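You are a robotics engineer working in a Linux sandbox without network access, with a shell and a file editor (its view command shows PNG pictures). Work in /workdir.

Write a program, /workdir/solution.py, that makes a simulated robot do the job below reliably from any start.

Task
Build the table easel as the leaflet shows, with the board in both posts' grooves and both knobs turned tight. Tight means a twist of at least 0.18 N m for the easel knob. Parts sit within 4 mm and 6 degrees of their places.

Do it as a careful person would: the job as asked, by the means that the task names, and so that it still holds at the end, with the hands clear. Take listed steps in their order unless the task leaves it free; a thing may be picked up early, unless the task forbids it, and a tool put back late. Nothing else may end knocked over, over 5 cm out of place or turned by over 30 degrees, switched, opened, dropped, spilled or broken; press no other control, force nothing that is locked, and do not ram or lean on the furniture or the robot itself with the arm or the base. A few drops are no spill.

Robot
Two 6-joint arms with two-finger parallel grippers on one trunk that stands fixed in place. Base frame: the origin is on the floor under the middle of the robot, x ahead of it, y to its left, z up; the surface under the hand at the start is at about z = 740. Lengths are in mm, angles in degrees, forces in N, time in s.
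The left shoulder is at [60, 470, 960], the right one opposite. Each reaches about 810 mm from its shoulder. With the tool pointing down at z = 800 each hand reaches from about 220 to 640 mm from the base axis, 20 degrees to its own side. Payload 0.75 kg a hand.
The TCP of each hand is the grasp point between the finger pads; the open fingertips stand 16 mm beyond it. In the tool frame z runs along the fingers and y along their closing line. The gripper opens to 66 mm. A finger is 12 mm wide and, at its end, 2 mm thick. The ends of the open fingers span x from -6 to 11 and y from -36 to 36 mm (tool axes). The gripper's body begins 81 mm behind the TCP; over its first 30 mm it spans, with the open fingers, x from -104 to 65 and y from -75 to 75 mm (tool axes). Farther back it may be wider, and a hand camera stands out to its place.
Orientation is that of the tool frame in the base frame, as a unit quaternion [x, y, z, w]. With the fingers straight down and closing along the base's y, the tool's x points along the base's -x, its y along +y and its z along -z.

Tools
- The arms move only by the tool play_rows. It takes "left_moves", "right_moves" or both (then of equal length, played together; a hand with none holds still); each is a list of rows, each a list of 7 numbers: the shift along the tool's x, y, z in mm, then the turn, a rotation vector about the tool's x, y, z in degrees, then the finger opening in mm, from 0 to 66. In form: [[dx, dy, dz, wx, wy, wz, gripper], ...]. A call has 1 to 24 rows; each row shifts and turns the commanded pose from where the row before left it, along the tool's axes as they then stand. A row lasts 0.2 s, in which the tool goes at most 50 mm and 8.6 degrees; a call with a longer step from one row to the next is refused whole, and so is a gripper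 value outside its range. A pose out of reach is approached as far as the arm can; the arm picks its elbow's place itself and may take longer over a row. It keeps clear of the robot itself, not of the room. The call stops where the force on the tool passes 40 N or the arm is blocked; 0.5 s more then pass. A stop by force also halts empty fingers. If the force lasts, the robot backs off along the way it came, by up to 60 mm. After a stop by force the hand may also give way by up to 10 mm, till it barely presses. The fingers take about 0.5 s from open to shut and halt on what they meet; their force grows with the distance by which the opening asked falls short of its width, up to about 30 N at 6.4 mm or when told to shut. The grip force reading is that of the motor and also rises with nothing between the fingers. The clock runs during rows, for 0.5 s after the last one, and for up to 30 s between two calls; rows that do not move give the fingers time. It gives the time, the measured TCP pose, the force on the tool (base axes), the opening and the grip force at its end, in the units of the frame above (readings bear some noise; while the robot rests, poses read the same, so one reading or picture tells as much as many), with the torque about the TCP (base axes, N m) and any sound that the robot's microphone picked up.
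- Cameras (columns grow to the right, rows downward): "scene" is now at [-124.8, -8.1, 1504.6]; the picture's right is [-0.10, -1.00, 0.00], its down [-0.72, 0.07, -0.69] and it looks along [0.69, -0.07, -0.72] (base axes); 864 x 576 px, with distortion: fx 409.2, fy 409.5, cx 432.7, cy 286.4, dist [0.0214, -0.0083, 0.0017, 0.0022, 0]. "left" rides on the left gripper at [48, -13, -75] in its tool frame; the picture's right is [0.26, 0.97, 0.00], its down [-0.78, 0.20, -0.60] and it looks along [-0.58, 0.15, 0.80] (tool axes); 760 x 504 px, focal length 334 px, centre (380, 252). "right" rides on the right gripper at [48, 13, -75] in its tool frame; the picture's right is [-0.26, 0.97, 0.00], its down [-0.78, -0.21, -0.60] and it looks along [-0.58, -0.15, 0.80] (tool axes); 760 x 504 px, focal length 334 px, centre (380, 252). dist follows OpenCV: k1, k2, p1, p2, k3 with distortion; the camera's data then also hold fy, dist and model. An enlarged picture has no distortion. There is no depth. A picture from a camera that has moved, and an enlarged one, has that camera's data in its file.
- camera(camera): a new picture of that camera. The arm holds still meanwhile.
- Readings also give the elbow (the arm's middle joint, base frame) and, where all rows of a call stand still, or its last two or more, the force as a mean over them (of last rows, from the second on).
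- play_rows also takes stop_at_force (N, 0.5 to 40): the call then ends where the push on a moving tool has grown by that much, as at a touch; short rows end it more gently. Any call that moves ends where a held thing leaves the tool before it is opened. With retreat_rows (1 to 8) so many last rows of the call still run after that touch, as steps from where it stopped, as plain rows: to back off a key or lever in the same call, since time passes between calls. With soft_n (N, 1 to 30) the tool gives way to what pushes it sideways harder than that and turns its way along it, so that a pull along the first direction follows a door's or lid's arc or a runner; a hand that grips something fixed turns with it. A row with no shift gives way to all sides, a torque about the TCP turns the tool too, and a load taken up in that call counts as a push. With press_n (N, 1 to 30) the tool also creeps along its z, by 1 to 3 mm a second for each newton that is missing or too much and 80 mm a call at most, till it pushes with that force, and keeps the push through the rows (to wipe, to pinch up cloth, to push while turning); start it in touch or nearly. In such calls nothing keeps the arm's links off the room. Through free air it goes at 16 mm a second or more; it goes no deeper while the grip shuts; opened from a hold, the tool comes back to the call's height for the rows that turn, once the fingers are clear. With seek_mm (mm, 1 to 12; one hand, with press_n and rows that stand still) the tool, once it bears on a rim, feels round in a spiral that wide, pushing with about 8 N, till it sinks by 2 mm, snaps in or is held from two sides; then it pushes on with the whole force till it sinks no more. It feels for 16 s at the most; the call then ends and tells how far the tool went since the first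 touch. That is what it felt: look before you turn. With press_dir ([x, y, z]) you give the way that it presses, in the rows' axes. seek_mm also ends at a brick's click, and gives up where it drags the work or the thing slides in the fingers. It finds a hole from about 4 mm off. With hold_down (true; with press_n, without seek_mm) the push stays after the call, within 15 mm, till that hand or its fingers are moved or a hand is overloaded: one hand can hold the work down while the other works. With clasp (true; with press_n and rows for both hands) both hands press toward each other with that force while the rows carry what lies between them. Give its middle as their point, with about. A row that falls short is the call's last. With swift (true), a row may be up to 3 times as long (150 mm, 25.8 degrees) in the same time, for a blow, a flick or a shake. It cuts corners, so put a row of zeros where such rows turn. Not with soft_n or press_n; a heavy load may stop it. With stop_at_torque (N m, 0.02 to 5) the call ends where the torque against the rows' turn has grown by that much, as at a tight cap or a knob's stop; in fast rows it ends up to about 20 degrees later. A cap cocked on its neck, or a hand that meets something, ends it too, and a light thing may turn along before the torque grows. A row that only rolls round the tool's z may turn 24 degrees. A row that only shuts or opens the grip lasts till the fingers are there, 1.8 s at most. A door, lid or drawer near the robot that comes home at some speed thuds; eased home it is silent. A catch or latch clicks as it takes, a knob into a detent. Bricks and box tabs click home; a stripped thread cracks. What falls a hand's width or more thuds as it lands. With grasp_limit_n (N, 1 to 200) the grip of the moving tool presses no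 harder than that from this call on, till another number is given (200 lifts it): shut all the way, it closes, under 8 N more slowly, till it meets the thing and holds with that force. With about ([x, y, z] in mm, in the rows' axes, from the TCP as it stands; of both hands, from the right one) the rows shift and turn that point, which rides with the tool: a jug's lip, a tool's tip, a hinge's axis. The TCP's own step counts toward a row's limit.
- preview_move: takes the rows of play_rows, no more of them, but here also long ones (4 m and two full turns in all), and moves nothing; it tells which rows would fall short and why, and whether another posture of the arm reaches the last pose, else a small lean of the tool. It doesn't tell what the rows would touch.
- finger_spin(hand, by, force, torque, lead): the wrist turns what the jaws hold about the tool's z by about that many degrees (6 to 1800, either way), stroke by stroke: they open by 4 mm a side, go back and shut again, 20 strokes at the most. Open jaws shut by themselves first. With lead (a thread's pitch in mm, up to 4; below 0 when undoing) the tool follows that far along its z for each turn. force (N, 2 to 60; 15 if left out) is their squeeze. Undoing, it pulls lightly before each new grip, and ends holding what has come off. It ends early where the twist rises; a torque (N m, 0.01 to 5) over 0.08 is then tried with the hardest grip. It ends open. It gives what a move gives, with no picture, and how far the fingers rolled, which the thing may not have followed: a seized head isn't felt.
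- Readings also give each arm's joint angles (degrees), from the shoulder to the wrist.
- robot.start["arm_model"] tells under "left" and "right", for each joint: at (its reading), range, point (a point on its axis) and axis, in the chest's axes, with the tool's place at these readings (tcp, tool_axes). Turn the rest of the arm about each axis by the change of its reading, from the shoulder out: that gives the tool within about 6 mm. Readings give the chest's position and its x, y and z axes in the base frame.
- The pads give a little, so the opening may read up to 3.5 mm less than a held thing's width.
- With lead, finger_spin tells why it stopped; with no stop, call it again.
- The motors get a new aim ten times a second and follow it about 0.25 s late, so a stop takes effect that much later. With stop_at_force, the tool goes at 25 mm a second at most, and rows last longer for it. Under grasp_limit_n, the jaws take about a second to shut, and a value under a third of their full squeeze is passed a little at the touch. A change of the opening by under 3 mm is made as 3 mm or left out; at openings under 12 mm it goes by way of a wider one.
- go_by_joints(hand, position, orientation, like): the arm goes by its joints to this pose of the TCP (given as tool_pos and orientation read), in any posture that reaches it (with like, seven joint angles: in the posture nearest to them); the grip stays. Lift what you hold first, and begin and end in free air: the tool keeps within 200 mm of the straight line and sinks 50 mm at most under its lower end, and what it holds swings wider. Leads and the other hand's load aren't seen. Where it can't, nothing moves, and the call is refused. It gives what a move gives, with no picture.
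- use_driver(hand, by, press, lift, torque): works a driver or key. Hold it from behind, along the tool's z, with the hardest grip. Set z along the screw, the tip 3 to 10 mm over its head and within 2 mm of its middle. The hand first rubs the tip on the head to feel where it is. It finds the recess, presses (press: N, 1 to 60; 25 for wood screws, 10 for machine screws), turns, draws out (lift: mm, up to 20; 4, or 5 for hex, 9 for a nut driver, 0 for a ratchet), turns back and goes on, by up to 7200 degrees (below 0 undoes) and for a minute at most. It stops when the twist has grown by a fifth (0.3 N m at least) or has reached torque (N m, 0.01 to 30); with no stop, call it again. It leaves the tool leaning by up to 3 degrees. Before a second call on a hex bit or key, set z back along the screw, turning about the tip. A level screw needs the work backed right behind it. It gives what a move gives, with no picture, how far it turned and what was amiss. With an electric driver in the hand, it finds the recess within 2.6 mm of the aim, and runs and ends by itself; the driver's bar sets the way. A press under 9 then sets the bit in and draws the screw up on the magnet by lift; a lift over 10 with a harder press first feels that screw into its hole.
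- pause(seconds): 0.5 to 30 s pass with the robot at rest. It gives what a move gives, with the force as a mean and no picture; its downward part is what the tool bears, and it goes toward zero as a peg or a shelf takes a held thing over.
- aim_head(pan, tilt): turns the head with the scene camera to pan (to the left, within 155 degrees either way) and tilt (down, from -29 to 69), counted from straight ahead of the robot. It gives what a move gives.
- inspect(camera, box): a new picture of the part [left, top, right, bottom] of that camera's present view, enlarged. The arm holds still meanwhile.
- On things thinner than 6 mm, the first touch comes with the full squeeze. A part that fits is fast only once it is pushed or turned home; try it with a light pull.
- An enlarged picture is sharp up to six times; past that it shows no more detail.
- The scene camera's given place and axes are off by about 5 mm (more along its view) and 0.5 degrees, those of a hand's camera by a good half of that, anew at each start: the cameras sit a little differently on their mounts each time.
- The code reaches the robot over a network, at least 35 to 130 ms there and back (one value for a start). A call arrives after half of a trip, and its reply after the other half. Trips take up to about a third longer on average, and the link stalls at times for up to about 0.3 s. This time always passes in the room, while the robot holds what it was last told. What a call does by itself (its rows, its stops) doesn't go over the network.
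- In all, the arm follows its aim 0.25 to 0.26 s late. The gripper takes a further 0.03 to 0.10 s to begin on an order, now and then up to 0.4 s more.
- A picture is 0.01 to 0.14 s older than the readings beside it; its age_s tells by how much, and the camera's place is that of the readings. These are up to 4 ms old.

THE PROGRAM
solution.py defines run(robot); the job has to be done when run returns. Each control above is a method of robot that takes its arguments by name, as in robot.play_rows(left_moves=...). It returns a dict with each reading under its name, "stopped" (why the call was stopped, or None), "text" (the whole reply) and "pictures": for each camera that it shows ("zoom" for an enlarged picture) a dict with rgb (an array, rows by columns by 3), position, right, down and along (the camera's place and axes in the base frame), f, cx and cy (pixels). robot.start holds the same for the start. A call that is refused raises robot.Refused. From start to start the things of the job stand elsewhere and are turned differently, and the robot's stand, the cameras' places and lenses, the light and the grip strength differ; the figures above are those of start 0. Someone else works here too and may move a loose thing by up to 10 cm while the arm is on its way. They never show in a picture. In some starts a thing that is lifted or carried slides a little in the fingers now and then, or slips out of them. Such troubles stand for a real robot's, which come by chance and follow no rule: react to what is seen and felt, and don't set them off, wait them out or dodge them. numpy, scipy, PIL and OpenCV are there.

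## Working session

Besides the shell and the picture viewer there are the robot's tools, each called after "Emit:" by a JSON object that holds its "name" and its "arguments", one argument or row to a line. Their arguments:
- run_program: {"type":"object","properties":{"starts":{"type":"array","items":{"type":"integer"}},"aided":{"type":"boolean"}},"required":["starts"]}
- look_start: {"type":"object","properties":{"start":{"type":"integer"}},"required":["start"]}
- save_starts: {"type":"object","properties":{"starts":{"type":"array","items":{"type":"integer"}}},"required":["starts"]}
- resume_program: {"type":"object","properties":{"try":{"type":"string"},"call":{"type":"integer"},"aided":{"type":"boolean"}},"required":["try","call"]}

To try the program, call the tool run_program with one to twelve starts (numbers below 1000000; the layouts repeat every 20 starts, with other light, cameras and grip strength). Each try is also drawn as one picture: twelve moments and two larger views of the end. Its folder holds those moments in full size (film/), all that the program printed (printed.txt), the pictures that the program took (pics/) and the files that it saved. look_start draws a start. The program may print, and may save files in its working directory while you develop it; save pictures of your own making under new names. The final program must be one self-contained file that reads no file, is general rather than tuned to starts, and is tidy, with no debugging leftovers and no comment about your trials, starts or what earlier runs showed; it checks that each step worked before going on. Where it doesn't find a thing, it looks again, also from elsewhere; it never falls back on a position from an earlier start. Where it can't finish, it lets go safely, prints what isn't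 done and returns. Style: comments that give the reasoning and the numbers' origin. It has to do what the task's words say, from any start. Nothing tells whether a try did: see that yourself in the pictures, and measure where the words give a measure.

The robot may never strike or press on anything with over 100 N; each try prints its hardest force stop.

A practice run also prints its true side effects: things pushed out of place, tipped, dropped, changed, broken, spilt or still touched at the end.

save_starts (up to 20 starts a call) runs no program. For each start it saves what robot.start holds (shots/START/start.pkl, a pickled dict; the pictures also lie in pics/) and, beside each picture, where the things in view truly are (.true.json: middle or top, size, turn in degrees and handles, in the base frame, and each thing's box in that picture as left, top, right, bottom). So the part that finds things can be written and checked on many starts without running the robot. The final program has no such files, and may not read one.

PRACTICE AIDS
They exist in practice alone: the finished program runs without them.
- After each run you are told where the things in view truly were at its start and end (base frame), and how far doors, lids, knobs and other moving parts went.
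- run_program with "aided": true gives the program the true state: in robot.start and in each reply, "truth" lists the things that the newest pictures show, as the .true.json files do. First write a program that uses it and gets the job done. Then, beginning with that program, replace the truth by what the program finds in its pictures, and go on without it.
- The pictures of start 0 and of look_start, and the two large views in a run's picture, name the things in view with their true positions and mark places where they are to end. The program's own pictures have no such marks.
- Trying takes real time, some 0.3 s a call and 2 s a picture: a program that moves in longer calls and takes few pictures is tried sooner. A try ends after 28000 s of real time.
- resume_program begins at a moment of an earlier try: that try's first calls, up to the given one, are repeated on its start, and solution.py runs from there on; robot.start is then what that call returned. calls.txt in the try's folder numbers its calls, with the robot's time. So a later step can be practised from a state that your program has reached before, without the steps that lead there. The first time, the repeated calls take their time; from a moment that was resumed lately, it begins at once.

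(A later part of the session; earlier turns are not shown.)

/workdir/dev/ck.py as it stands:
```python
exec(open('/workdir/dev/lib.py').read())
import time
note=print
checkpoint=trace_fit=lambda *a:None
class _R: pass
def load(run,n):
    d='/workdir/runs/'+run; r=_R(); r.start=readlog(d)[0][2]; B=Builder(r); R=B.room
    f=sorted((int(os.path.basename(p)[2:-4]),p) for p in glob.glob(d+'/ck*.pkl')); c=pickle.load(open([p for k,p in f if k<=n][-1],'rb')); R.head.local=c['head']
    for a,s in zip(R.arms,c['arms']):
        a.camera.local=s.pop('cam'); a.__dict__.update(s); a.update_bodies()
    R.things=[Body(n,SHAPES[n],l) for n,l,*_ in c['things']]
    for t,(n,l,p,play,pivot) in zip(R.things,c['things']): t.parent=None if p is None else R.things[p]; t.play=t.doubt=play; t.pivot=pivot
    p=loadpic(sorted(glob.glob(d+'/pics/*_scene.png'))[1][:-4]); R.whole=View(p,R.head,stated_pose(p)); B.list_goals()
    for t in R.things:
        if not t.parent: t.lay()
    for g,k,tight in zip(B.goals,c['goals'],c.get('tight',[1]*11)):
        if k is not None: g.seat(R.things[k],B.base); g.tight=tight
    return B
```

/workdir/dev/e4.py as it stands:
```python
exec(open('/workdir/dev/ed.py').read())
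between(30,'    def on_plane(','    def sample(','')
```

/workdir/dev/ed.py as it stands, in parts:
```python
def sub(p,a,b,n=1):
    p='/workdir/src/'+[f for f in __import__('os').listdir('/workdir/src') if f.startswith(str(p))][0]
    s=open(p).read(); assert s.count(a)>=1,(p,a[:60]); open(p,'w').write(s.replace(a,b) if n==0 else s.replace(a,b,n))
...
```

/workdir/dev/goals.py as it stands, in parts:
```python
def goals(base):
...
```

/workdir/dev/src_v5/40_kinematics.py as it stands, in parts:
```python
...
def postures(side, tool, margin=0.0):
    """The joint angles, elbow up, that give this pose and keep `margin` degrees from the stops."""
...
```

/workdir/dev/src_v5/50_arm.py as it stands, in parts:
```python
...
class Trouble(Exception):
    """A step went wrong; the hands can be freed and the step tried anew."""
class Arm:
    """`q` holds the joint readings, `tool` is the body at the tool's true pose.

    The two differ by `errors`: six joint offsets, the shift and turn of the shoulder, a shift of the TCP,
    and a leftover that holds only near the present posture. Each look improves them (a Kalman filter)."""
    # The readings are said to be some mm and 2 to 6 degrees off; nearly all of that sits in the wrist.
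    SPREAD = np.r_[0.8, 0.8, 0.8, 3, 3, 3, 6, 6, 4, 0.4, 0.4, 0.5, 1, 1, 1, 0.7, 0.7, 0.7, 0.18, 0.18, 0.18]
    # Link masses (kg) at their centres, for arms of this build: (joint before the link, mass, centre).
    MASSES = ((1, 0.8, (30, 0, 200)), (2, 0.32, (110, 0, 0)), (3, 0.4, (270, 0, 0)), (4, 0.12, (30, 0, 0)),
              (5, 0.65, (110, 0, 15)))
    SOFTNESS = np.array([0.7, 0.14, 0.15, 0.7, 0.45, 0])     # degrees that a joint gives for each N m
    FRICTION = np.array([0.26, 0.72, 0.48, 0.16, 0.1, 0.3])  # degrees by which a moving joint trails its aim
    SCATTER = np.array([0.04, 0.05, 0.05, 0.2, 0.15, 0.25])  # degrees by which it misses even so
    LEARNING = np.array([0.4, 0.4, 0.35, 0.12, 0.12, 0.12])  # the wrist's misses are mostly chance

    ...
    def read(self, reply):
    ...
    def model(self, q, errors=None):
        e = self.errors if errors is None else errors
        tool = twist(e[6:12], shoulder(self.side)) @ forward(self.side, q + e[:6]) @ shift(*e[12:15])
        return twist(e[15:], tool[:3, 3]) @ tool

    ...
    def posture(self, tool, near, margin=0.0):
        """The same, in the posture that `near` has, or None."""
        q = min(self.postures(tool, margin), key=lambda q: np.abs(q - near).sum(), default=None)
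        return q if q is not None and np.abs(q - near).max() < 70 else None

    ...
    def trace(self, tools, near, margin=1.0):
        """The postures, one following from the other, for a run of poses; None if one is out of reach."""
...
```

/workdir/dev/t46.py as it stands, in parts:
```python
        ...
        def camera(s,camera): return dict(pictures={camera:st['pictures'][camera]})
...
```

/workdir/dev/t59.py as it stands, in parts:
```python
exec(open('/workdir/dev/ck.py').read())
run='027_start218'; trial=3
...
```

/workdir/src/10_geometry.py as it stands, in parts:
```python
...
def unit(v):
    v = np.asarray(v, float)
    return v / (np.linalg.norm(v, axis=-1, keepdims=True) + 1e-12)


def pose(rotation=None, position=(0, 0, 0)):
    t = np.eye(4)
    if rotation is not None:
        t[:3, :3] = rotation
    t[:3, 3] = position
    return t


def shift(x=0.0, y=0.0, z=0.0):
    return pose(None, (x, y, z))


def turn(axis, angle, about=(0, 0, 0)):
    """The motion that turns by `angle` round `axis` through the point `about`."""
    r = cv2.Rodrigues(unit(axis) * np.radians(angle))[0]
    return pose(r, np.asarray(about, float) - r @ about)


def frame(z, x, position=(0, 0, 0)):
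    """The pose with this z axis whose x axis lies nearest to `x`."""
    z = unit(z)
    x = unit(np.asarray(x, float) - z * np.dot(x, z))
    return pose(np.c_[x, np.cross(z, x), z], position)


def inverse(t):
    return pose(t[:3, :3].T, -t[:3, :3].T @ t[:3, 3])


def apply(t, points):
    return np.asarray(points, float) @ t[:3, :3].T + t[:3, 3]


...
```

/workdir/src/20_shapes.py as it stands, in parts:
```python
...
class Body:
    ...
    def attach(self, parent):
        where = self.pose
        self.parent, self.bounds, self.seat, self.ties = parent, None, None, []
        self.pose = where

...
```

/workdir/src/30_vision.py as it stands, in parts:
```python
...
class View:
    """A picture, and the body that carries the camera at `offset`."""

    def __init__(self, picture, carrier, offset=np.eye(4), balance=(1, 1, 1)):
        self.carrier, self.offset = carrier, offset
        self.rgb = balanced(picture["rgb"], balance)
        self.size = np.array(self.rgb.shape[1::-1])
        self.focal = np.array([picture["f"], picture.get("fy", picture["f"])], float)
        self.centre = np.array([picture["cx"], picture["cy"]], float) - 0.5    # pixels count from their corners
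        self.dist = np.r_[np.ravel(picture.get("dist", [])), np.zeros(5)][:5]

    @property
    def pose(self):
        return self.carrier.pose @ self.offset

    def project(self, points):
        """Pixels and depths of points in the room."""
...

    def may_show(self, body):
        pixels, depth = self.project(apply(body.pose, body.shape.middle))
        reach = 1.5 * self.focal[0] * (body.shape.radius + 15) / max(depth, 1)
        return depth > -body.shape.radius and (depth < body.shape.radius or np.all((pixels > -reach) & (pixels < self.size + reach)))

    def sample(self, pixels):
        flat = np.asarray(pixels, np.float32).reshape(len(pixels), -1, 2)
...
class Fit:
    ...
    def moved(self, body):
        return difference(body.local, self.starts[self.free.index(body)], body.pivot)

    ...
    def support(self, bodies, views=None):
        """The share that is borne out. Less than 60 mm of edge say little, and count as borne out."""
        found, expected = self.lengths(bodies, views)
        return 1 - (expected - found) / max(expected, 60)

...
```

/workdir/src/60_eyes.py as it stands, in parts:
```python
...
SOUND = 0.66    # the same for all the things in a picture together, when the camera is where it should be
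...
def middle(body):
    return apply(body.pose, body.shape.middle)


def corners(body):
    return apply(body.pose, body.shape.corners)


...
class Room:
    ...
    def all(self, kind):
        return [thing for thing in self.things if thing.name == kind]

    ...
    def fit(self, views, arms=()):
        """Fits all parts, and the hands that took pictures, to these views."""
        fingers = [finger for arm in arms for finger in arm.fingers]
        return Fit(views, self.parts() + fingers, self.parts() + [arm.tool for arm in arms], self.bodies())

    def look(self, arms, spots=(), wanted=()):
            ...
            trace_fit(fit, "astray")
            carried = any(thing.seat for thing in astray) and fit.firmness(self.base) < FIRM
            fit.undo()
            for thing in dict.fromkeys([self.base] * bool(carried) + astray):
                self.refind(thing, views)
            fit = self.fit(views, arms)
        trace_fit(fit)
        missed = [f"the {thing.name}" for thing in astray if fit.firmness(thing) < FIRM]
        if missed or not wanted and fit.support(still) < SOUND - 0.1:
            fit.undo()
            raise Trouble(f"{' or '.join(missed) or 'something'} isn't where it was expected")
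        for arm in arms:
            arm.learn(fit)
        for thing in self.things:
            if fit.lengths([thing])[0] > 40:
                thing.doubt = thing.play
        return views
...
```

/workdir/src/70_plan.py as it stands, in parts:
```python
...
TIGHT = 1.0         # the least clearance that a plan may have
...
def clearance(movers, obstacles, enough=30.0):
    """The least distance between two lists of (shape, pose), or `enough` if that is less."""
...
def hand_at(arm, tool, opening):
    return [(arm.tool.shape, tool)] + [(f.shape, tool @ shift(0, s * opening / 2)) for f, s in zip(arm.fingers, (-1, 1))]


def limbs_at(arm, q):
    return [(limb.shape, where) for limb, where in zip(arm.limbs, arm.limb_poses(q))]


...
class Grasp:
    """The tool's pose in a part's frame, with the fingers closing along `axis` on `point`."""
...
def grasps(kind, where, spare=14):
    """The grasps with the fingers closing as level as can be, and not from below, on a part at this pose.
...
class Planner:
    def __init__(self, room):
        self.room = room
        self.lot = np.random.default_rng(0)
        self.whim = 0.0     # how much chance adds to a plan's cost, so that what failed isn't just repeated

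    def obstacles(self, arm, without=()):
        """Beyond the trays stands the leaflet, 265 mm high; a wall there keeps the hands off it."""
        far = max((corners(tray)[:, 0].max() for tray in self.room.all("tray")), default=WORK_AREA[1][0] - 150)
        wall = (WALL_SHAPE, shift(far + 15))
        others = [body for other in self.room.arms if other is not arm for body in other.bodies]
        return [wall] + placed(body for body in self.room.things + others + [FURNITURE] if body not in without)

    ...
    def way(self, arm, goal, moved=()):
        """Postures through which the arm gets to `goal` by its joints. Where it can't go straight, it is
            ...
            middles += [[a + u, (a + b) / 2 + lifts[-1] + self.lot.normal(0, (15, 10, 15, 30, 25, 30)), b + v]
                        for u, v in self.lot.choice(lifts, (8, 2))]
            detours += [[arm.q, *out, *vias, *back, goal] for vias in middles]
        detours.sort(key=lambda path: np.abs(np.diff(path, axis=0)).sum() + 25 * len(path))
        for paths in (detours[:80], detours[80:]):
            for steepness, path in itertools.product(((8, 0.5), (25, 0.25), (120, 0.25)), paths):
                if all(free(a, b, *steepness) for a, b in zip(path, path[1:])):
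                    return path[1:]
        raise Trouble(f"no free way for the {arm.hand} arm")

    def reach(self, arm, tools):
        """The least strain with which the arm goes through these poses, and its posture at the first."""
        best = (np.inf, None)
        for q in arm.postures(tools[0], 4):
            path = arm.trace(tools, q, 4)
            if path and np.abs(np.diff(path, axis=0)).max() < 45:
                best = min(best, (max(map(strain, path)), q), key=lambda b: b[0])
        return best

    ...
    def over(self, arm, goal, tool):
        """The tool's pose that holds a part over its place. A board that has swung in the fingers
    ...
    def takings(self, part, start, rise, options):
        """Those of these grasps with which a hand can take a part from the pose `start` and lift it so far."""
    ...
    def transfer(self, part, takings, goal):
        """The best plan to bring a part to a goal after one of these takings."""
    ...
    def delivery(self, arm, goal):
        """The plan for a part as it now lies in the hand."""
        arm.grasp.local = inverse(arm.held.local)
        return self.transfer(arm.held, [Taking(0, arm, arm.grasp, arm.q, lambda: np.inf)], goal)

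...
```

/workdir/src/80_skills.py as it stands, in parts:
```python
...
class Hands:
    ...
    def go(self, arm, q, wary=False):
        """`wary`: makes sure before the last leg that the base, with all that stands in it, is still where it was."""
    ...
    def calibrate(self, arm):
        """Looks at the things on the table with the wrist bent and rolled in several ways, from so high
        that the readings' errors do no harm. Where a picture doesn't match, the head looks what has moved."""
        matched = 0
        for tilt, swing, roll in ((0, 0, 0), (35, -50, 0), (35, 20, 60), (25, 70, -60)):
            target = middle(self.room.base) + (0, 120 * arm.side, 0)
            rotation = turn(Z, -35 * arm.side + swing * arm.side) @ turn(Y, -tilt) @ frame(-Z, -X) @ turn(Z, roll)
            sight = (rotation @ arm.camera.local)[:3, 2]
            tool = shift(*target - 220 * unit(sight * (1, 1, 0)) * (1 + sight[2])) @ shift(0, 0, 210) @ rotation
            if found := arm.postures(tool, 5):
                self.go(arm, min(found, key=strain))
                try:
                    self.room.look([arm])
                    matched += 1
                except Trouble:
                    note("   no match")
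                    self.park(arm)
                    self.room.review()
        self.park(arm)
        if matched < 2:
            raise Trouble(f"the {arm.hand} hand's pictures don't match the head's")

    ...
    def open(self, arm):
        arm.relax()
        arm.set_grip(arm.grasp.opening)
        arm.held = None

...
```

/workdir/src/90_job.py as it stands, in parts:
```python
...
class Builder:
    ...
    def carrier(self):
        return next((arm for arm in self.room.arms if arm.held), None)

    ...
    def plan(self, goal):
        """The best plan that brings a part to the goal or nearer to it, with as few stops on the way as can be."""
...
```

```bash
cd /workdir; sed -n 508,575p runs/027_start222/notes.txt | grep -v "nudge\|cand" | cut -c1-200; echo; grep -v "nudge\|rolled\|cand" runs/027_start237/notes.txt | grep -n -B25 -A40 -m1 "doesn't reach" | cut -c1-200
```

```text
[703]    spun 7 -0.6 0.36 -151 31.9 6.02
[708]       fit  post 0.63 | [-0.06  0.01  0.23  0.05  0.01  0.  ] | 0.94 0.92
[708] TIGHT 2 -0.5 6.02 [0.1  0.11 0.11 0.14 0.13 0.1  0.16]
[711]       fit  post 0.57 post 0.63 | | 0.93
[712]    refind post True [ 0.1   0.    0.07 -0.05  0.09 -0.23]  0.93
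[712] CHECKPOINT
[712] PLAN right cup -> right cup 7.0 left [ 0.  0. 38.] [ -0.  32. 102. -27.  82. 154.] [-72.  42.  79.  35.  29. -50.]
[717]       fit   | [-0.72  0.18 -1.2  -0.03  0.11 -0.11] | 0.98 0.94
[717]    twins cup [(434, 467)] False
[720]       fit   | [-0.19 -0.1  -0.04 -0.03  0.09  0.  ] | 0.98 0.94
[721] at grasp [-0.56 -0.68  0.63 -0.09  0.14  0.03]
[722] closed 43.4 44
[725]       fit   | [0.21 0.09 0.28 0.03 0.03 0.03] | 1.00 0.99
[725] lifted 43.4 [ 1.51  0.05  0.29  0.22  0.35 -0.  ]
[725] TROUBLE _advance no free way for the left arm 
[731]       fit  post 0.63 | | 0.94
[731] CHECKPOINT
[731] TROUBLE _advance no free way for the left arm 
[736]       fit  post 0.63 | | 0.94
[736] CHECKPOINT
[736] TROUBLE _advance no free way for the left arm 
[742]       fit  post 0.63 | | 0.94
[742] CHECKPOINT
[743]       fit  post 0.63 | | 0.94
[745]    twins cup [(228, 238)] False
[745] CHECKPOINT
[745] PLAN put down -> tray []
[750]       fit   | [-0.55  0.3  -0.46 -0.01  0.09 -0.16] | 0.97 0.99
[750]    seen [-1.31  0.38 14.33] [ 0.12  0.17 -0.  ]
[753]       fit   | [ 0.07  0.11 -0.31  0.03  0.06  0.02] | 0.99 0.99
[753]    seen [0.07 0.   5.72] [ 0.02  0.16 -0.  ]
[756]    settled [-0.44  0.12  2.63]
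[756]    pushed 0 [-0.44  0.12  2.63]
[757]    slid [-1.17 -0.44 -0.27]
[762]       fit   | [-0.11  0.04  0.01 -0.04 -0.04  0.15] | 0.96 0.96
[762]    twins cup [(455, 477)] False
[762] END cup [-0.79 -0.33  0.23] [ 0.36 -0.19  0.  ]
[764]       fit  post 0.63 | | 0.94
[764] CHECKPOINT
[764] PLAN right cup -> right cup 7.4 left [ 0.  0. 38.] [ -43.   28.  108.   30.   76. -144.] [-72.  42.  80.  37.  28. -52.]
[770]       fit  finger 0.64 | [-0.76  1.21  0.07 -0.09  0.16  0.16] | 0.99 0.90
[770]    twins cup [(266, 298)] False
[773]       fit   | [ 0.38 -0.08 -0.44 -0.05  0.02  0.09] | 1.00 0.90
[774] at grasp [ 0.76 -0.04 -0.21 -0.02 -0.09 -0.16]
[775] closed 43.4 44
[778]       fit  finger 0.54 | [-0.38  0.12 -0.14  0.05  0.04 -0.02] | 1.00 0.95
[778] lifted 43.4 [-0.25  0.1  -0.16 -0.22 -0.03 -0.  ]
[785]       fit  finger 0.63 | [ 0.26 -0.23 -0.54  0.02  0.2   0.12] | 0.97 0.89
[785]    seen [ 1.4   0.28 38.01] [ 0.06  0.14 -0.  ]
[788]       fit   | [ 0.23 -0.35  0.01  0.07  0.09  0.02] | 0.95 0.88
[788]    seen [ 0.58 -1.25 31.15] [-0.25  0.15  0.  ]
[793]    settled [ 0.41  0.42 24.52]
[794]    pushed 0 [ 0.5  -1.65 20.01]
[795]    pressed [ 0.88 -2.25 20.54]
[797]       fit   | [ 0.17 -0.09 -0.11  0.02  0.08  0.  ] | 0.96 0.89
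[797]    seen [ 0.59 -2.   20.43] [ 0.79  1.02 -0.  ]
[798]    urged [ 1.23 -1.56 15.81]

261-[445]       fit  post 0.63 | [-0.12  0.14 -0.05  0.04  0.04 -0.02] | 0.78 0.96
262-[445]    seen [ -1.55   0.21 164.65  -2.38   0.21 164.65] [ 0.    0.13 -0.25]
263-[447]    settled [  1.04   0.33 161.41   1.49   0.33 160.84]
264-[448]    pushed 8 [  2.39  -1.36 158.05   2.87  -1.36 157.13]
265-[449]    pressed [  3.59  -4.41 155.71   3.86  -4.41 156.1 ]
266-[451]       fit   | [-0.07 -0.02  0.09  0.01 -0.03 -0.02] | 0.80 0.92
267-[451]    seen [  3.72  -5.98 154.93   4.25  -5.95 158.41] [-1.06  0.31  0.16]
268-[454]       fit   | [-0.18  0.09 -0.05  0.02  0.06 -0.05] | 0.79 0.95
269-[454]    seen [  3.91  -8.18 165.69   4.8   -8.12 170.51] [-1.46  0.1   0.27]
270-[457]       fit  post 0.64 | [ 0.08 -0.18  0.01 -0.03  0.02 -0.01] | 0.79 0.96
271-[457]    seen [ -0.51  -1.22 160.92  -0.21  -1.22 160.79] [0.04 0.22 0.09]
272-[463]    settled [ -2.95   3.2  157.31  -2.29   3.21 154.92]
273-[464]    pushed 9 [ -1.79   1.7  156.78  -1.42   1.71 154.64]
274-[465]    pressed [ -0.45   0.12 152.79  -0.2    0.13 150.92]
275-[467]       fit   | [-0.01  0.32  0.07  0.09  0.01  0.05] | 0.80 0.93
276-[467]    seen [ -0.79   3.29 153.24  -0.91   3.32 150.  ] [ 0.99  0.88 -0.03]
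277-[468]    urged [  2.05   0.17 146.02   2.67   0.17 145.82]
278-[470]       fit  base 0.64 | [-0.04 -0.07  0.16 -0.04 -0.04  0.02] | 0.78 0.94
279-[470]    seen [ -0.22   3.38 147.75   1.05   3.41 143.79] [1.2  0.29 0.39]
280-[471]    urged [ -0.54   2.37 147.86   0.4    2.4  144.28]
281-[473]       fit  post 0.57 | [-0.06  0.13 -0.04  0.04 -0.01 -0.01] | 0.78 0.92
282-[473]    seen [ -0.3    3.35 148.21   0.95   3.41 143.24] [1.51 0.07 0.38]
283-[476]       fit  base 0.65 post 0.62 | [ 0.03  0.13 -0.05  0.05  0.02  0.  ] | 0.78 0.92
284-[476]    seen [  2.17   4.2  174.49   2.03   4.25 169.88] [ 1.39 -0.4  -0.05]
285-[476] TROUBLE _advance the board doesn't go in 
286:[478] TROUBLE recover the left arm doesn't reach along its way 
287-[481]       fit  post 0.61 fork 0.62 | | 0.86
288-[481] CHECKPOINT
289-[486]       fit   | [ 0.36  0.19  0.24  0.1   0.11 -0.06] | 0.87 0.95
290-[486]    seen [ -0.9   -1.53 190.46  -0.65  -1.53 190.83] [-0.15 -4.88  0.08]
291-[493]       fit  post 0.59 | [-0.13  0.32  0.    0.03  0.01  0.01] | 0.78 0.95
292-[493]    seen [ -0.93   0.9  167.32  -0.39   0.89 167.35] [-0.01 -0.11  0.16]
293-[499]    settled [ -1.42   1.38 162.11  -0.83   1.38 160.73]
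294-[500]    pushed 0 [ -0.36  -0.17 156.6    0.12  -0.17 157.05]
295-[501]    pressed [ -1.71   1.13 155.81  -1.19   1.12 155.59]
296-[503]       fit  base 0.64 post 0.63 | [-0.16  0.04  0.13  0.07  0.   -0.01] | 0.76 0.93
297-[503]    seen [ -1.31  -0.43 154.41  -1.    -0.39 158.35] [-1.19  0.01  0.09]
298-[506]       fit  post 0.60 | [ 0.03  0.    0.09 -0.    0.02 -0.03] | 0.77 0.95
299-[506]    seen [ -2.8   -0.18 167.79  -2.16  -0.15 171.07] [-0.99  0.12  0.19]
300-[509]       fit  post 0.57 | [ 0.17 -0.01 -0.01  0.02 -0.04  0.  ] | 0.77 0.95
301-[509]    seen [ -0.91   1.8  163.85  -0.45   1.8  163.48] [0.11 0.1  0.14]
302-[515]    settled [ -0.18   0.6  161.86   0.03   0.6  160.44]
303-[516]    pushed 1 [  0.48  -0.21 157.34   0.55  -0.21 158.19]
304-[517]    pressed [  1.01   0.29 156.21   1.33   0.29 156.59]
305-[519]       fit  post 0.60 | [-0.18  0.07  0.09  0.02  0.06 -0.03] | 0.79 0.95
306-[519]    seen [ -0.12  -1.54 155.48   1.2   -1.53 158.43] [-0.9  -0.29  0.4 ]
307-[522]       fit   | [ 0.14 -0.1   0.1  -0.05  0.    0.01] | 0.78 0.96
308-[522]    seen [ -0.52  -0.65 167.46   1.54  -0.66 169.66] [-0.67 -0.35  0.63]
309-[525]       fit  base 0.64 | [-0.16  0.16 -0.06  0.05  0.03 -0.05] | 0.79 0.96
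310-[525]    seen [  0.5    0.79 165.29   0.54   0.79 164.82] [ 0.14 -0.21  0.01]
311-[531]    settled [  1.39  -1.6  161.17   1.1   -1.6  161.  ]
312-[532]    pushed 2 [ -0.68   0.83 156.73  -0.99   0.86 153.66]
313-[533]    pressed [  1.24  -1.04 155.68   0.98  -1.02 153.59]
314-[535]       fit  base 0.65 post 0.63 | [ 0.02  0.02 -0.21  0.07 -0.02  0.06] | 0.78 0.91
315-[535]    seen [  3.14  -5.74 152.76   1.81  -5.63 158.93] [-1.87  0.17 -0.41]
316-[538]       fit   | [ 0.09  0.21  0.13  0.01  0.01 -0.03] | 0.81 0.95
317-[538]    seen [  4.1   -7.26 163.25   3.35  -7.17 168.68] [-1.64  0.19 -0.23]
318-[541]       fit   | [ 0.1  -0.18  0.01 -0.04  0.   -0.04] | 0.81 0.95
319-[541]    seen [ -0.43  -0.28 163.58  -0.62  -0.28 163.95] [-0.11 -0.   -0.06]
320-[547]    settled [  2.    -1.56 159.94   2.28  -1.56 160.35]
321-[548]    pushed 3 [ -3.48   5.26 157.05  -3.12   5.31 152.79]
322-[549]    pressed [ -0.53   2.47 154.1   -0.11   2.5  150.75]
323-[551]       fit   | [-0.27  0.04 -0.06  0.07  0.07  0.02] | 0.81 0.91
324-[551]    seen [ -1.69  -5.32 149.83  -2.26  -5.09 159.11] [-2.81  1.17 -0.2 ]
325-[554]       fit   | [ 0.09  0.18 -0.11  0.05 -0.04 -0.03] | 0.81 0.92
326-[554]    seen [ -0.36  -4.94 163.3   -0.45  -4.78 170.95] [-2.31  1.07 -0.05]
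```

```bash
cd /workdir; cat > dev/t60.py <<'EOF'
exec(open('/workdir/dev/ck.py').read())
run='027_start222'
B=load(run,731); R=B.room; P=B.planner; arm=R.arms[0]
cups=R.all('cup'); print([middle(c) for c in cups], arm.tool.pose[:3,3], arm.q)
cup=min(cups,key=lambda c:np.linalg.norm(middle(c)-arm.tool.pose[:3,3]))
d=pickle.load(open('/workdir/runs/'+run+'/ck731.pkl','rb'))
k=R.things.index(cup); cup.pose=d['things'][k][1]; print(middle(cup))
cup.attach(arm.tool); arm.held=cup; arm.opening=43.4
arm.grasp=Grasp((0,0,38),inverse(cup.pose)[:3,:3]@arm.tool.pose[:3,1],-Z,44)
goal=B.goals[9]; plan=P.delivery(arm,goal); print(plan.cost,plan.arrival)
q=arm.posture(P.over(arm,goal,plan.end@arm.grasp.local),plan.arrival,1.0); print(q)
obs=P.obstacles(arm,[cup])
def room(q,det=False):
    tool=arm.model(q); m=hand_at(arm,tool,arm.opening)+limbs_at(arm,q)+[(cup.shape,tool@cup.local)]
    return [round(clearance([x],obs,25)) for x in m]
for qq in (arm.q,q):
    print(qq,room(qq)); tool=arm.model(qq)
    for t in (shift(0,0,35)@tool,shift(0,0,70)@tool,shift(0,0,15)@tool@shift(0,0,-60)):
        p=arm.trace([t],qq); print('   ',p and (p[0],room(p[0])))
t=time.time()
try: print(P.way(arm,q))
except Trouble as e: print(e)
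print(time.time()-t)
EOF
OMP_NUM_THREADS=1 python3 dev/t60.py
```

```text
[array([ 233.36,  518.72, 1028.45]), array([358.71, 271.31, 771.55])] [ 245.47  518.66 1047.15] [ 18.3  -30.08 121.13  -1.31  91.54  21.15]
[ 233.36  518.72 1028.45]
4.957798073124312 [-71.72  42.07  79.3   36.06  28.67 -51.18]
[-71.72  42.07  79.3   36.06  28.67 -51.18]
[ 18.3  -30.08 121.13  -1.31  91.54  21.15] [25, 25, 25, 25, 25, 25]
    (array([ 18.32, -29.8 , 114.25,  -1.31,  98.15,  21.15]), [25, 25, 25, 25, 25, 25])
    (array([ 18.34, -28.78, 106.78,  -1.32, 104.59,  21.15]), [25, 25, 25, 25, 25, 25])
    (array([ 18.36, -28.54, 105.64,  -1.32, 105.49,  21.16]), [25, 25, 25, 25, 25, 25])
[-71.72  42.07  79.3   36.06  28.67 -51.18] [9, 25, 21, 25, 25, 14]
    (array([-71.72,  38.6 ,  78.29,  31.28,  32.35, -45.77]), [9, 25, 10, 25, 25, 21])
    (array([-71.72,  35.62,  76.43,  27.37,  36.52, -41.15]), [25, 25, 12, 25, 25, 20])
    (array([-73.69,  30.17,  88.06,  34.18,  32.22, -50.17]), [25, 25, 25, 25, 25, 25])
no free way for the left arm
83.4457836151123
```

```bash
cd /workdir; cp -r src dev/src_v6; python3 - <<'EOF'
exec(open('/workdir/dev/ed.py').read())
sub(30,'''    """A picture, and the body that carries the camera at `offset`."""

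    def __init__(self, picture, carrier, offset=np.eye(4), balance=(1, 1, 1)):
        self.carrier, self.offset = carrier, offset
''','''    """A picture, and the body that carries the camera at `offset`."""
    BLURRED = 520.0     # from a hand this far off, things lie flat and small, and their edges run together

    def __init__(self, picture, carrier, offset=np.eye(4), balance=(1, 1, 1)):
        self.carrier, self.offset = carrier, offset
''')
sub(30,'''    def may_show(self, body):
        pixels, depth = self.project(apply(body.pose, body.shape.middle))
''','''    def may_show(self, body):
        centre = apply(body.pose, body.shape.middle)
        if self.carrier.parent and np.linalg.norm(centre - self.pose[:3, 3]) > self.BLURRED:
            return False
        pixels, depth = self.project(centre)
''')
sub(50,'3, 3, 3, 6, 6, 4,','3, 3, 3, 9, 6, 4,')
sub(60,'not wanted and fit.support(still) < SOUND - 0.1','not wanted and fit.support(still) < SOUND')
sub(80,'''        that the readings' errors do no harm. Where a picture doesn't match, the head looks what has moved."""''',
'''        that the readings' errors do no harm; a nearly straight elbow isn't typical of the work, and is left out.
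        Where a picture doesn't match, the head looks what has moved."""''')
sub(80,'''            if found := arm.postures(tool, 5):
                self.go(arm, min(found, key=strain))
                try:''','''            if found := [q for q in arm.postures(tool, 5) if q[2] > 32]:
                self.go(arm, min(found, key=strain))
                try:''')
sub(70,'''so that what failed isn't just repeated
''','''so that what failed isn't just repeated
        self.barred = []    # arms and postures to which no way was found; they count against later plans
''')
sub(70,'''        raise Trouble(f"no free way for the {arm.hand} arm")

    def reach''','''        self.barred.append((arm, goal))
        raise Trouble(f"no free way for the {arm.hand} arm")

    def reach''')
sub(70,'''                best = min(best, (max(map(strain, path)), q), key=lambda b: b[0])''',
'''                barred = sum(other is arm and np.abs(q - posture).max() < 12 for other, posture in self.barred)
                best = min(best, (max(map(strain, path)) + 6 * barred, q), key=lambda b: b[0])''')
EOF
cat >> dev/t60.py <<'EOF'
for k in range(3):
    plan=P.delivery(arm,goal); print(plan.cost,plan.arrival)
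    q=arm.posture(P.over(arm,goal,plan.end@arm.grasp.local),plan.arrival,1.0)
    try: print(P.way(arm,q)); break
    except Trouble as e: print(e)
EOF
OMP_NUM_THREADS=1 python3 dev/t60.py | tail -8; sed -n 1,40p src/40_kinematics.py
```

```text
    (array([-71.72,  35.62,  76.43,  27.37,  36.52, -41.15]), [25, 25, 12, 25, 25, 20])
    (array([-73.69,  30.17,  88.06,  34.18,  32.22, -50.17]), [25, 25, 25, 25, 25, 25])
no free way for the left arm
93.13239192962646
8.39425977952402 [ -71.72   42.07   79.3  -143.94  -24.04  128.82]
no free way for the left arm
10.618281110769843 [-76.12  47.95  67.71  42.75  48.67 -75.24]
[array([-79.5 ,  14.01,  73.9 ,  41.12,  77.53, -74.83]), array([-79.5 ,  38.01,  73.9 ,  41.12,  53.53, -74.83]), array([-76.12,  47.95,  67.71,  42.75,  48.67, -75.24])]

# ---------------------------------------------------------------------------
# The arms' kinematics. Link lengths and ranges are those of robot.start["arm_model"].
# Joints: waist, shoulder, elbow, forearm roll, wrist pitch, wrist roll. The left arm's
# readings mirror the right one's; here both are counted as the right arm's.
# ---------------------------------------------------------------------------

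SIDE = dict(left=1, right=-1)
UPPER_ARM = np.array([59.55, 0, 300])
FOREARM, WRIST_TO_TCP = 300.0, 199.8
JOINT_LOW = np.array([-175, -104, 2, -175, -105, -175])
JOINT_HIGH = np.array([175, 70, 178, 175, 126, 175])
JOINT_AXES = np.array([Z, Y, Y, X, Y, X])
FLANGE = frame(X, -Z, (WRIST_TO_TCP, 0, 0))


def shoulder(side):
    return np.array([60.0, 470.0 * side, 960.0])


def links(side, q):
    """The frames just after each joint, and the tool's."""
    steps = (shift(*shoulder(side)), np.eye(4), shift(*UPPER_ARM) @ turn(Y, -90), np.eye(4), shift(FOREARM), np.eye(4))
    frames, t = [], np.eye(4)
    for step, axis, angle in zip(steps, JOINT_AXES, q):
        t = t @ step @ turn(axis, angle)
        frames.append(t)
    return frames + [t @ FLANGE]


def forward(side, q):
    return links(side, q)[-1]


def jacobian(side, q):
    """The tool's shift and turn, in the room's axes, for a degree of each joint."""
    frames = np.array(links(side, q))
    axes = np.einsum("jab,jb->ja", frames[:6, :3, :3], JOINT_AXES)
    return np.c_[np.radians(np.cross(axes, frames[6, :3, 3] - frames[:6, :3, 3])), axes].T
```

```bash
cd /workdir; cat > dev/t61.py <<'EOF'
"""how many calibration views are in reach, by the base's place"""
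exec(open('/workdir/dev/ck.py').read())
B=load('027_start222',60); R=B.room
for x in (380,420,460,500,540,600):
  row=[]
  for y in (-80,0,80):
    s=''
    for arm in R.arms:
        arm.errors[:]=0
        for tilt, swing, roll in ((0, 0, 0), (35, -50, 0), (35, 20, 60), (25, 70, -60)):
            target = np.array([x,y,755.]) + (0, 120 * arm.side, 0)
            rotation = turn(Z, -35 * arm.side + swing * arm.side) @ turn(Y, -tilt) @ frame(-Z, -X) @ turn(Z, roll)
            sight = (rotation @ arm.camera.local)[:3, 2]
            tool = shift(*target - 220 * unit(sight * (1, 1, 0)) * (1 + sight[2])) @ shift(0, 0, 210) @ rotation
            f=arm.postures(tool,5); s+='%4d'%max([q[2] for q in f],default=0)
        s+=' |'
    row.append(s)
  print(x,*row,sep='   ')
EOF
OMP_NUM_THREADS=1 python3 dev/t61.py
```

```text
Traceback (most recent call last):
  File "/workdir/dev/t61.py", line 3, in <module>
    B=load('027_start222',60); R=B.room
  File "<string>", line 8, in load
IndexError: list index out of range
```

```bash
cd /workdir; sed -i "s/load('027_start222',60)/load('027_start222',200)/" dev/t61.py; OMP_NUM_THREADS=1 python3 dev/t61.py
```

```text
380     64 117 114   0 | 100 127 119 107 |     85 124 129  54 |  85 124 102  88 |    100 127 141  80 |  64 117  81  64 |
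420     54 109 111   0 |  93 119 115 102 |     77 116 125  43 |  77 116  98  84 |     93 119 137  73 |  54 109  77  58 |
460     40 101 107   0 |  84 110 110  97 |     68 108 121  23 |  68 107  94  78 |     84 110 131  64 |  40 101  72  50 |
500      0  92 101   0 |  74 101 104  91 |     55  98 115   0 |  56  98  88  71 |     74 101 125  52 |   0  92  66  39 |
540      0  81  95   0 |  61  90  98  83 |     37  88 109   0 |  38  88  81  62 |     61  90 118  34 |   0  81  57   0 |
600      0  61  83   0 |  31  72  86  69 |      0  69  97   0 |   0  69  68  43 |     30  72 107   0 |   0  61  37   0 |
```

```bash
cd /workdir; python3 - <<'EOF'
exec(open('/workdir/dev/ed.py').read())
sub(80,'''        matched = 0
        for tilt, swing, roll in ((0, 0, 0), (35, -50, 0), (35, 20, 60), (25, 70, -60)):
            target = middle(self.room.base) + (0, 120 * arm.side, 0)
''','''        matched, (x, y, z) = 0, middle(self.room.base)
        target = np.array([min(x, 450), np.clip(y, -30, 30) + 120 * arm.side, z])       # near the base, in easy reach
        for tilt, swing, roll in ((0, 0, 0), (35, -50, 0), (35, 20, 60), (25, 70, -60)):
''')
EOF
sed -n 44,66p src/80_skills.py; cat dev/x_recount.py; dev/build.sh - && python3 dev/final.py /tmp/final_check.py
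```

```text
        self.follow(self.planner.ways({arm: self.home(arm) for arm in arms if np.abs(arm.q - self.home(arm)).max() > 8}))

    def calibrate(self, arm):
        """Looks at the things on the table with the wrist bent and rolled in several ways, from so high
        that the readings' errors do no harm; a nearly straight elbow isn't typical of the work, and is left out.
        Where a picture doesn't match, the head looks what has moved."""
        matched, (x, y, z) = 0, middle(self.room.base)
        target = np.array([min(x, 450), np.clip(y, -30, 30) + 120 * arm.side, z])       # near the base, in easy reach
        for tilt, swing, roll in ((0, 0, 0), (35, -50, 0), (35, 20, 60), (25, 70, -60)):
            rotation = turn(Z, -35 * arm.side + swing * arm.side) @ turn(Y, -tilt) @ frame(-Z, -X) @ turn(Z, roll)
            sight = (rotation @ arm.camera.local)[:3, 2]
            tool = shift(*target - 220 * unit(sight * (1, 1, 0)) * (1 + sight[2])) @ shift(0, 0, 210) @ rotation
            if found := [q for q in arm.postures(tool, 5) if q[2] > 32]:
                self.go(arm, min(found, key=strain))
                try:
                    self.room.look([arm])
                    matched += 1
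                except Trouble:
                    note("   no match")
                    self.park(arm)
                    self.room.review()
        self.park(arm)
        if matched < 2:
_adv=Builder.advance; _did=set()
def _advance(self,goal,failures):
    k=self.goals.index(goal)
    if k in (4,8) and k not in _did and not self.carrier and int(self.room.arms[0].robot.start['left_tool_pos'][0]*10)%3==0:
        _did.add(k); note('FORCED RECOUNT'); self.survey(True)
    return _adv(self,goal,failures)
Builder.advance=_advance
unused set() set()
undefined {'pace'}
lines 2789 longest 133
```

```bash
cd /workdir; for d in 024_start100 027_start220; do ls runs/$d | head -30 | tr '\n' ' '; echo; cat runs/$d/printed.txt | tail -5; grep -v "nudge" runs/$d/notes.txt | tail -22 | cut -c1-180; tail -4 runs/$d/calls.txt | cut -c1-300; done; ls runs | grep -E "start(0|20|60|100|220)$"
```

```text
ck068.pkl ck107.pkl ck146.pkl ck187.pkl ck226.pkl ck266.pkl ck304.pkl ck380.pkl ck427.pkl ck480.pkl ck586.pkl ck599.pkl ck652.pkl ck753.pkl fits.pkl log.pkl map.pkl notes.txt pics printed.txt solution.py 
[723]       rolled 12 0.03 31.4
[724]       rolled 12 0.06 31.4
[725]       rolled 12 0.03 31.4
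[726]       rolled 12 0.02 31.4
[727]       rolled 12 0.06 31.4
[728]       rolled 12 0.09 31.4
[729]       rolled 3.1 0.12 31.4
[729]    spun 6 0.5 0.12 155 31.4 6.01
[734]       fit  post 0.59 | [-0.58 -0.16  0.24 -0.01 -0.04  0.04] | 0.96 0.91
[737] closed 32.0 33
[738]       rolled 12 0.31 32.0
[738]    spun 7 -0.2 0.31 -143 32.0 6.04
[742]       fit  post 0.52 | [-0.12  0.14 -0.05 -0.09  0.02  0.  ] | 0.96 0.91
[743] closed 32.0 33
[744]       rolled 2.5 0.32 32.0
[744]    spun 8 -0.5 0.32 -142 32.0 6.04
[749]       fit   | [ 0.03 -0.15  0.05 -0.03  0.01 -0.04] | 0.93 0.92
[749] TIGHT 2 -0.6 6.04 [0.13 0.11 0.07 0.09 0.05 0.1  0.11]
[752]       fit  post 0.47 post 0.62 | | 0.88
[753]    refind post True [ 0.16  0.09 -0.49  0.89 -0.35  0.24]  0.56
[753] CHECKPOINT
[753] TROUBLE advance no hand can bring a cup to its place 
ck067.pkl ck107.pkl ck147.pkl ck188.pkl ck227.pkl ck302.pkl ck342.pkl ck410.pkl ck448.pkl ck512.pkl ck608.pkl ck643.pkl ck758.pkl fits.pkl log.pkl map.pkl notes.txt pics printed.txt solution.py 
[728]       rolled 12 0.04 31.3
[729]       rolled 12 0.07 31.3
[730]       rolled 12 0.04 31.3
[731]       rolled 12 0.06 31.3
[732]       rolled 12 0.1 31.3
[733]       rolled 10.4 0.2 31.3
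[733]    spun 6 -0.0 0.2 155 31.3 6.01
[738]       fit   | [-0.44 -0.02  0.01  0.1   0.05  0.06] | 0.96 0.93
[740] closed 32.0 33
[741]       rolled 12 0.12 31.7
[742]       rolled 12 0.34 31.7
[742]    spun 7 -0.8 0.34 -132 31.7 6.07
[746]       fit  post 0.55 | [-0.36 -0.33  0.22 -0.17  0.03  0.08] | 0.97 0.91
[748] closed 31.3 33
[749]       rolled 2.5 0.38 31.3
[749]    spun 8 -0.6 0.38 -130 31.3 6.08
[754]       fit  post 0.63 | [ 0.06  0.13  0.06  0.01  0.05 -0.03] | 0.91 0.93
[754] TIGHT 2 -0.6 6.08 [0.11 0.1  0.12 0.06 0.08 0.12 0.13]
[757]       fit  post 0.55 | | 0.88
[758]    refind post True [-0.06  0.38 -0.61  0.26 -0.02  0.38]  0.65
[758] CHECKPOINT
[758] TROUBLE _advance no hand can bring a cup to its place 
002_start0
003_start0
004_start0
006_start0
007_start0
008_start0
009_start0
010_start0
011_start0
013_start0
014_start0
015_start0
016_start0
017_start0
018_start20
022_start60
024_start100
027_start220tail: cannot open 'runs/024_start100/calls.txt' for reading: No such file or directory
tail: cannot open 'runs/027_start220/calls.txt' for reading: No such file or directory
```

```bash
cd /workdir; ls -la --time-style=full-iso runs/027_start220/{ck758.pkl,notes.txt,log.pkl,printed.txt,ck643.pkl} runs/024_start100/{ck753.pkl,notes.txt,log.pkl}; cat > dev/t62.py <<'EOF'
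exec(open('/workdir/dev/ck.py').read())
run,n=sys.argv[1],int(sys.argv[2])
B=load(run,n); R=B.room; P=B.planner
print([(t.name,middle(t).round(),t.pose[2,:3].round(1)) for t in R.things])
for t in R.all('tray'): print(corners(t)[:,:2].min(0),corners(t)[:,:2].max(0))
goal=B.goals[9]
for part in R.all('cup'):
    t=time.time(); tk=P.takings(part,part.pose,30,grasps('cup',part.pose,14)); print(len(tk),'takings',round(time.time()-t))
    good=[x for x in tk if x.room()>TIGHT]; print(len(good),'with room',round(time.time()-t), max(x.room() for x in tk))
    for g in B.goals[9:]:
        p=P.transfer(part,tk,g); print(g.title,p and (p.cost,p.arm.hand,p.start,p.arrival),round(time.time()-t))
EOF
OMP_NUM_THREADS=1 timeout 550 python3 -u dev/t62.py 027_start220 758
```

```text
-rw-r--r-- 1 agent agent   21026 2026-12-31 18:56:47.612019288 +0000 runs/024_start100/ck753.pkl
-rw-r--r-- 1 agent agent 2586587 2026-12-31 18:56:47.055447607 +0000 runs/024_start100/log.pkl
-rw-r--r-- 1 agent agent   36435 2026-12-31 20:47:41.395690818 +0000 runs/024_start100/notes.txt
-rw-r--r-- 1 agent agent   21026 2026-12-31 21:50:51.507141113 +0000 runs/027_start220/ck643.pkl
-rw-r--r-- 1 agent agent   21026 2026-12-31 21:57:24.911648014 +0000 runs/027_start220/ck758.pkl
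-rw-r--r-- 1 agent agent 2630040 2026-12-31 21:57:24.539843708 +0000 runs/027_start220/log.pkl
-rw-r--r-- 1 agent agent   34743 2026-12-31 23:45:51.560081534 +0000 runs/027_start220/notes.txt
-rw-r--r-- 1 agent agent       0 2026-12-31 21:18:45.660662443 +0000 runs/027_start220/printed.txt
[('tray', array([ 426., -421.,  747.]), array([0., 0., 1.])), ('tray', array([438., 231., 747.]), array([-0.,  0.,  1.])), ('base', array([335., -59., 756.]), array([-0.,  0.,  1.])), ('board', array([335., -61., 849.]), array([-0.,  0.,  1.])), ('roll', array([388., -59., 804.]), array([-1.,  0., -0.])), ('rail', array([335., -61., 936.]), array([-0., -0.,  1.])), ('post', array([ 335., -159.,  838.]), array([ 0., -0.,  1.])), ('post', array([334.,  40., 839.]), array([-0., -0.,  1.])), ('fork', array([389.,  33., 783.]), array([ 0., -0.,  1.])), ('fork', array([ 389., -151.,  782.]), array([ 0., -0.,  1.])), ('cup', array([351., 340., 771.]), array([ 0., -0.,  1.])), ('cup', array([344., 268., 771.]), array([ 0., -0.,  1.])), ('knob', array([ 335., -160.,  951.]), array([-0., -0.,  1.])), ('knob', array([334.,  39., 952.]), array([-0., -0.,  1.]))]
[ 259.24 -563.2 ] [ 593.31 -278.38]
[260.94  76.35] [614.84 384.95]
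523 takings 1
328 with room 8 10
right cup None 16
left cup (np.float64(4.428895579784996), 'left', array([-32.62,  21.06, 111.78,  11.28,  62.51,  28.06]), array([-71.8 ,  33.36,  89.16,  23.79,  52.08,  93.48])) 36
510 takings 1
293 with room 7 10
right cup None 14
left cup (np.float64(4.263077851905479), 'left', array([-36.61,  28.19,  99.09,   1.32,  70.75,   6.31]), array([-71.69,  33.37,  89.05,  23.4 ,  52.14,  93.85])) 32
```

```bash
cd /workdir; ls runs/027_start220/pics | tail -4; grep "PLAN\|TROUBLE\|base \[" runs/027_start220/notes.txt | cut -c1-150;  grep "PLAN\|TROUBLE\|base \[" runs/024_start100/notes.txt | cut -c1-150
```

```text
820_zoom.json
820_zoom.png
821_zoom.json
821_zoom.png
[10]    twins base [(1498, 1537), (692, 1215)] False
[64] base [337.89 -59.68] -89.9378764011577 wanted [340.16 -59.25] -89.99999999991098
[67] PLAN right fork -> right fork 9.7 left [-0.   -3.28 46.  ] [-31.  48.  76. -18.  86. -25.] [-53.  56.  59. -64.  31.  82.]
[107] PLAN left fork -> left fork 5.6 left [-0.01 -2.46 46.  ] [-44.  40.  82. -10.  69. -32.] [-35.  42. 107.  66. -61. -30.]
[147] PLAN paper roll -> paper roll 2.1 right [0. 0. 0.] [ -6.  23. 109.   3.  47.  -1.] [ 50.  41.  69.   2.  68. 146.]
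[188] PLAN left post -> left post 5.2 right [  0.   0. 148.] [  19.   34.   90.    2.   54. -156.] [  47.   36.  106.  -46.  -65. -148.]
[227] PLAN right post -> socket 7.8 right [  0.   0. 100.] [12. 33. 94.  5. 62. 16.] [ 20.  26. 132. -72. -75.  25.]
[302] PLAN right post -> right post 1.3 right [  0.   0. 124.] [ 47.  12.  91.   3.  76. 142.] [ 48.  16.  97.   3.  65. -37.]
[342] PLAN board -> board 24.0 left [-22.55   0.    67.31] [-60.  34. 112.  75.  62. 144.] [-56.  35.  31. -15.  89.  30.]
[410] PLAN rail -> rail 4.9 right [-0.   -0.02  1.35] [  6.  25. 108.   2.  45.  12.] [ 55.  27.  66.   3.  85. 151.]
[448] PLAN left knob -> left knob 2.1 right [ 0.  0. 13.] [  -1.   15.  128.   14.   53. -154.] [64. 35. 53. -9. 73. 42.]
[608] PLAN right knob -> right knob 0.3 right [ 0.  0. 13.] [ 25.   8. 136.   3.  34.  31.] [47. 12. 88.  3. 78. 82.]
[758] TROUBLE _advance no hand can bring a cup to its place 
[10]    twins base [(1437, 1514), (636, 1194)] False
[65] base [332.16 -65.58] -91.06412687472653 wanted [333.09 -63.  ] -89.99999999991098
[68] PLAN right fork -> right fork 10.8 left [-0.   -3.28 46.  ] [-31.  47.  75. -18.  86. -26.] [-53.  57.  56. -62.  32.  79.]
[107] PLAN left fork -> left fork 6.0 left [-0.01 -2.47 45.99] [-44.  40.  81. -10.  69. -33.] [-35.  42. 105.  67. -61. -31.]
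[146] PLAN paper roll -> paper roll 2.1 right [0. 0. 0.] [ -6.  23. 109.   3.  47.  -0.] [ 50.  40.  70.   2.  68. 147.]
[187] PLAN left post -> left post 5.0 right [  0.   0. 148.] [  19.   34.   90.    2.   54. -156.] [  46.   36.  107.  -46.  -65. -148.]
[226] PLAN right post -> socket 7.8 right [  0.   0. 100.] [12. 33. 94.  5. 62. 16.] [ 20.  26. 133. -71. -75.  25.]
[266] PLAN right post -> right post 1.3 right [  0.   0. 124.] [ 47.  11.  91.   3.  76. 144.] [ 47.  15.  97.   3.  65. -36.]
[304] PLAN board -> board 25.6 left [-20.95   0.    68.29] [ -59.   38.  103. -115.  -74.  -25.] [-54.  28.  47. -22.  74.  35.]
[380] PLAN rail -> rail 4.9 right [ 0.   -0.01  1.33] [  6.  25. 107.   2.  46.  11.] [ 55.  27.  66.   3.  85. 151.]
[427] PLAN left knob -> left knob 2.3 right [ 0.  0. 13.] [  -1.   15.  128.   14.   53. -153.] [64. 35. 54. -9. 73. 42.]
[586] PLAN right knob -> right knob 0.3 right [ 0.  0. 13.] [ 25.   8. 136.   3.  35.  31.] [47. 11. 89.  3. 78. 84.]
[592] TROUBLE advance the knob isn't where it was expected 
[599] PLAN right knob -> right knob 0.8 right [ 0.  0. 13.] [ -1.   9. 136.  10.  43.  31.] [ 42.   9.  92.  13.  74. 106.]
[753] TROUBLE advance no hand can bring a cup to its place 
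```

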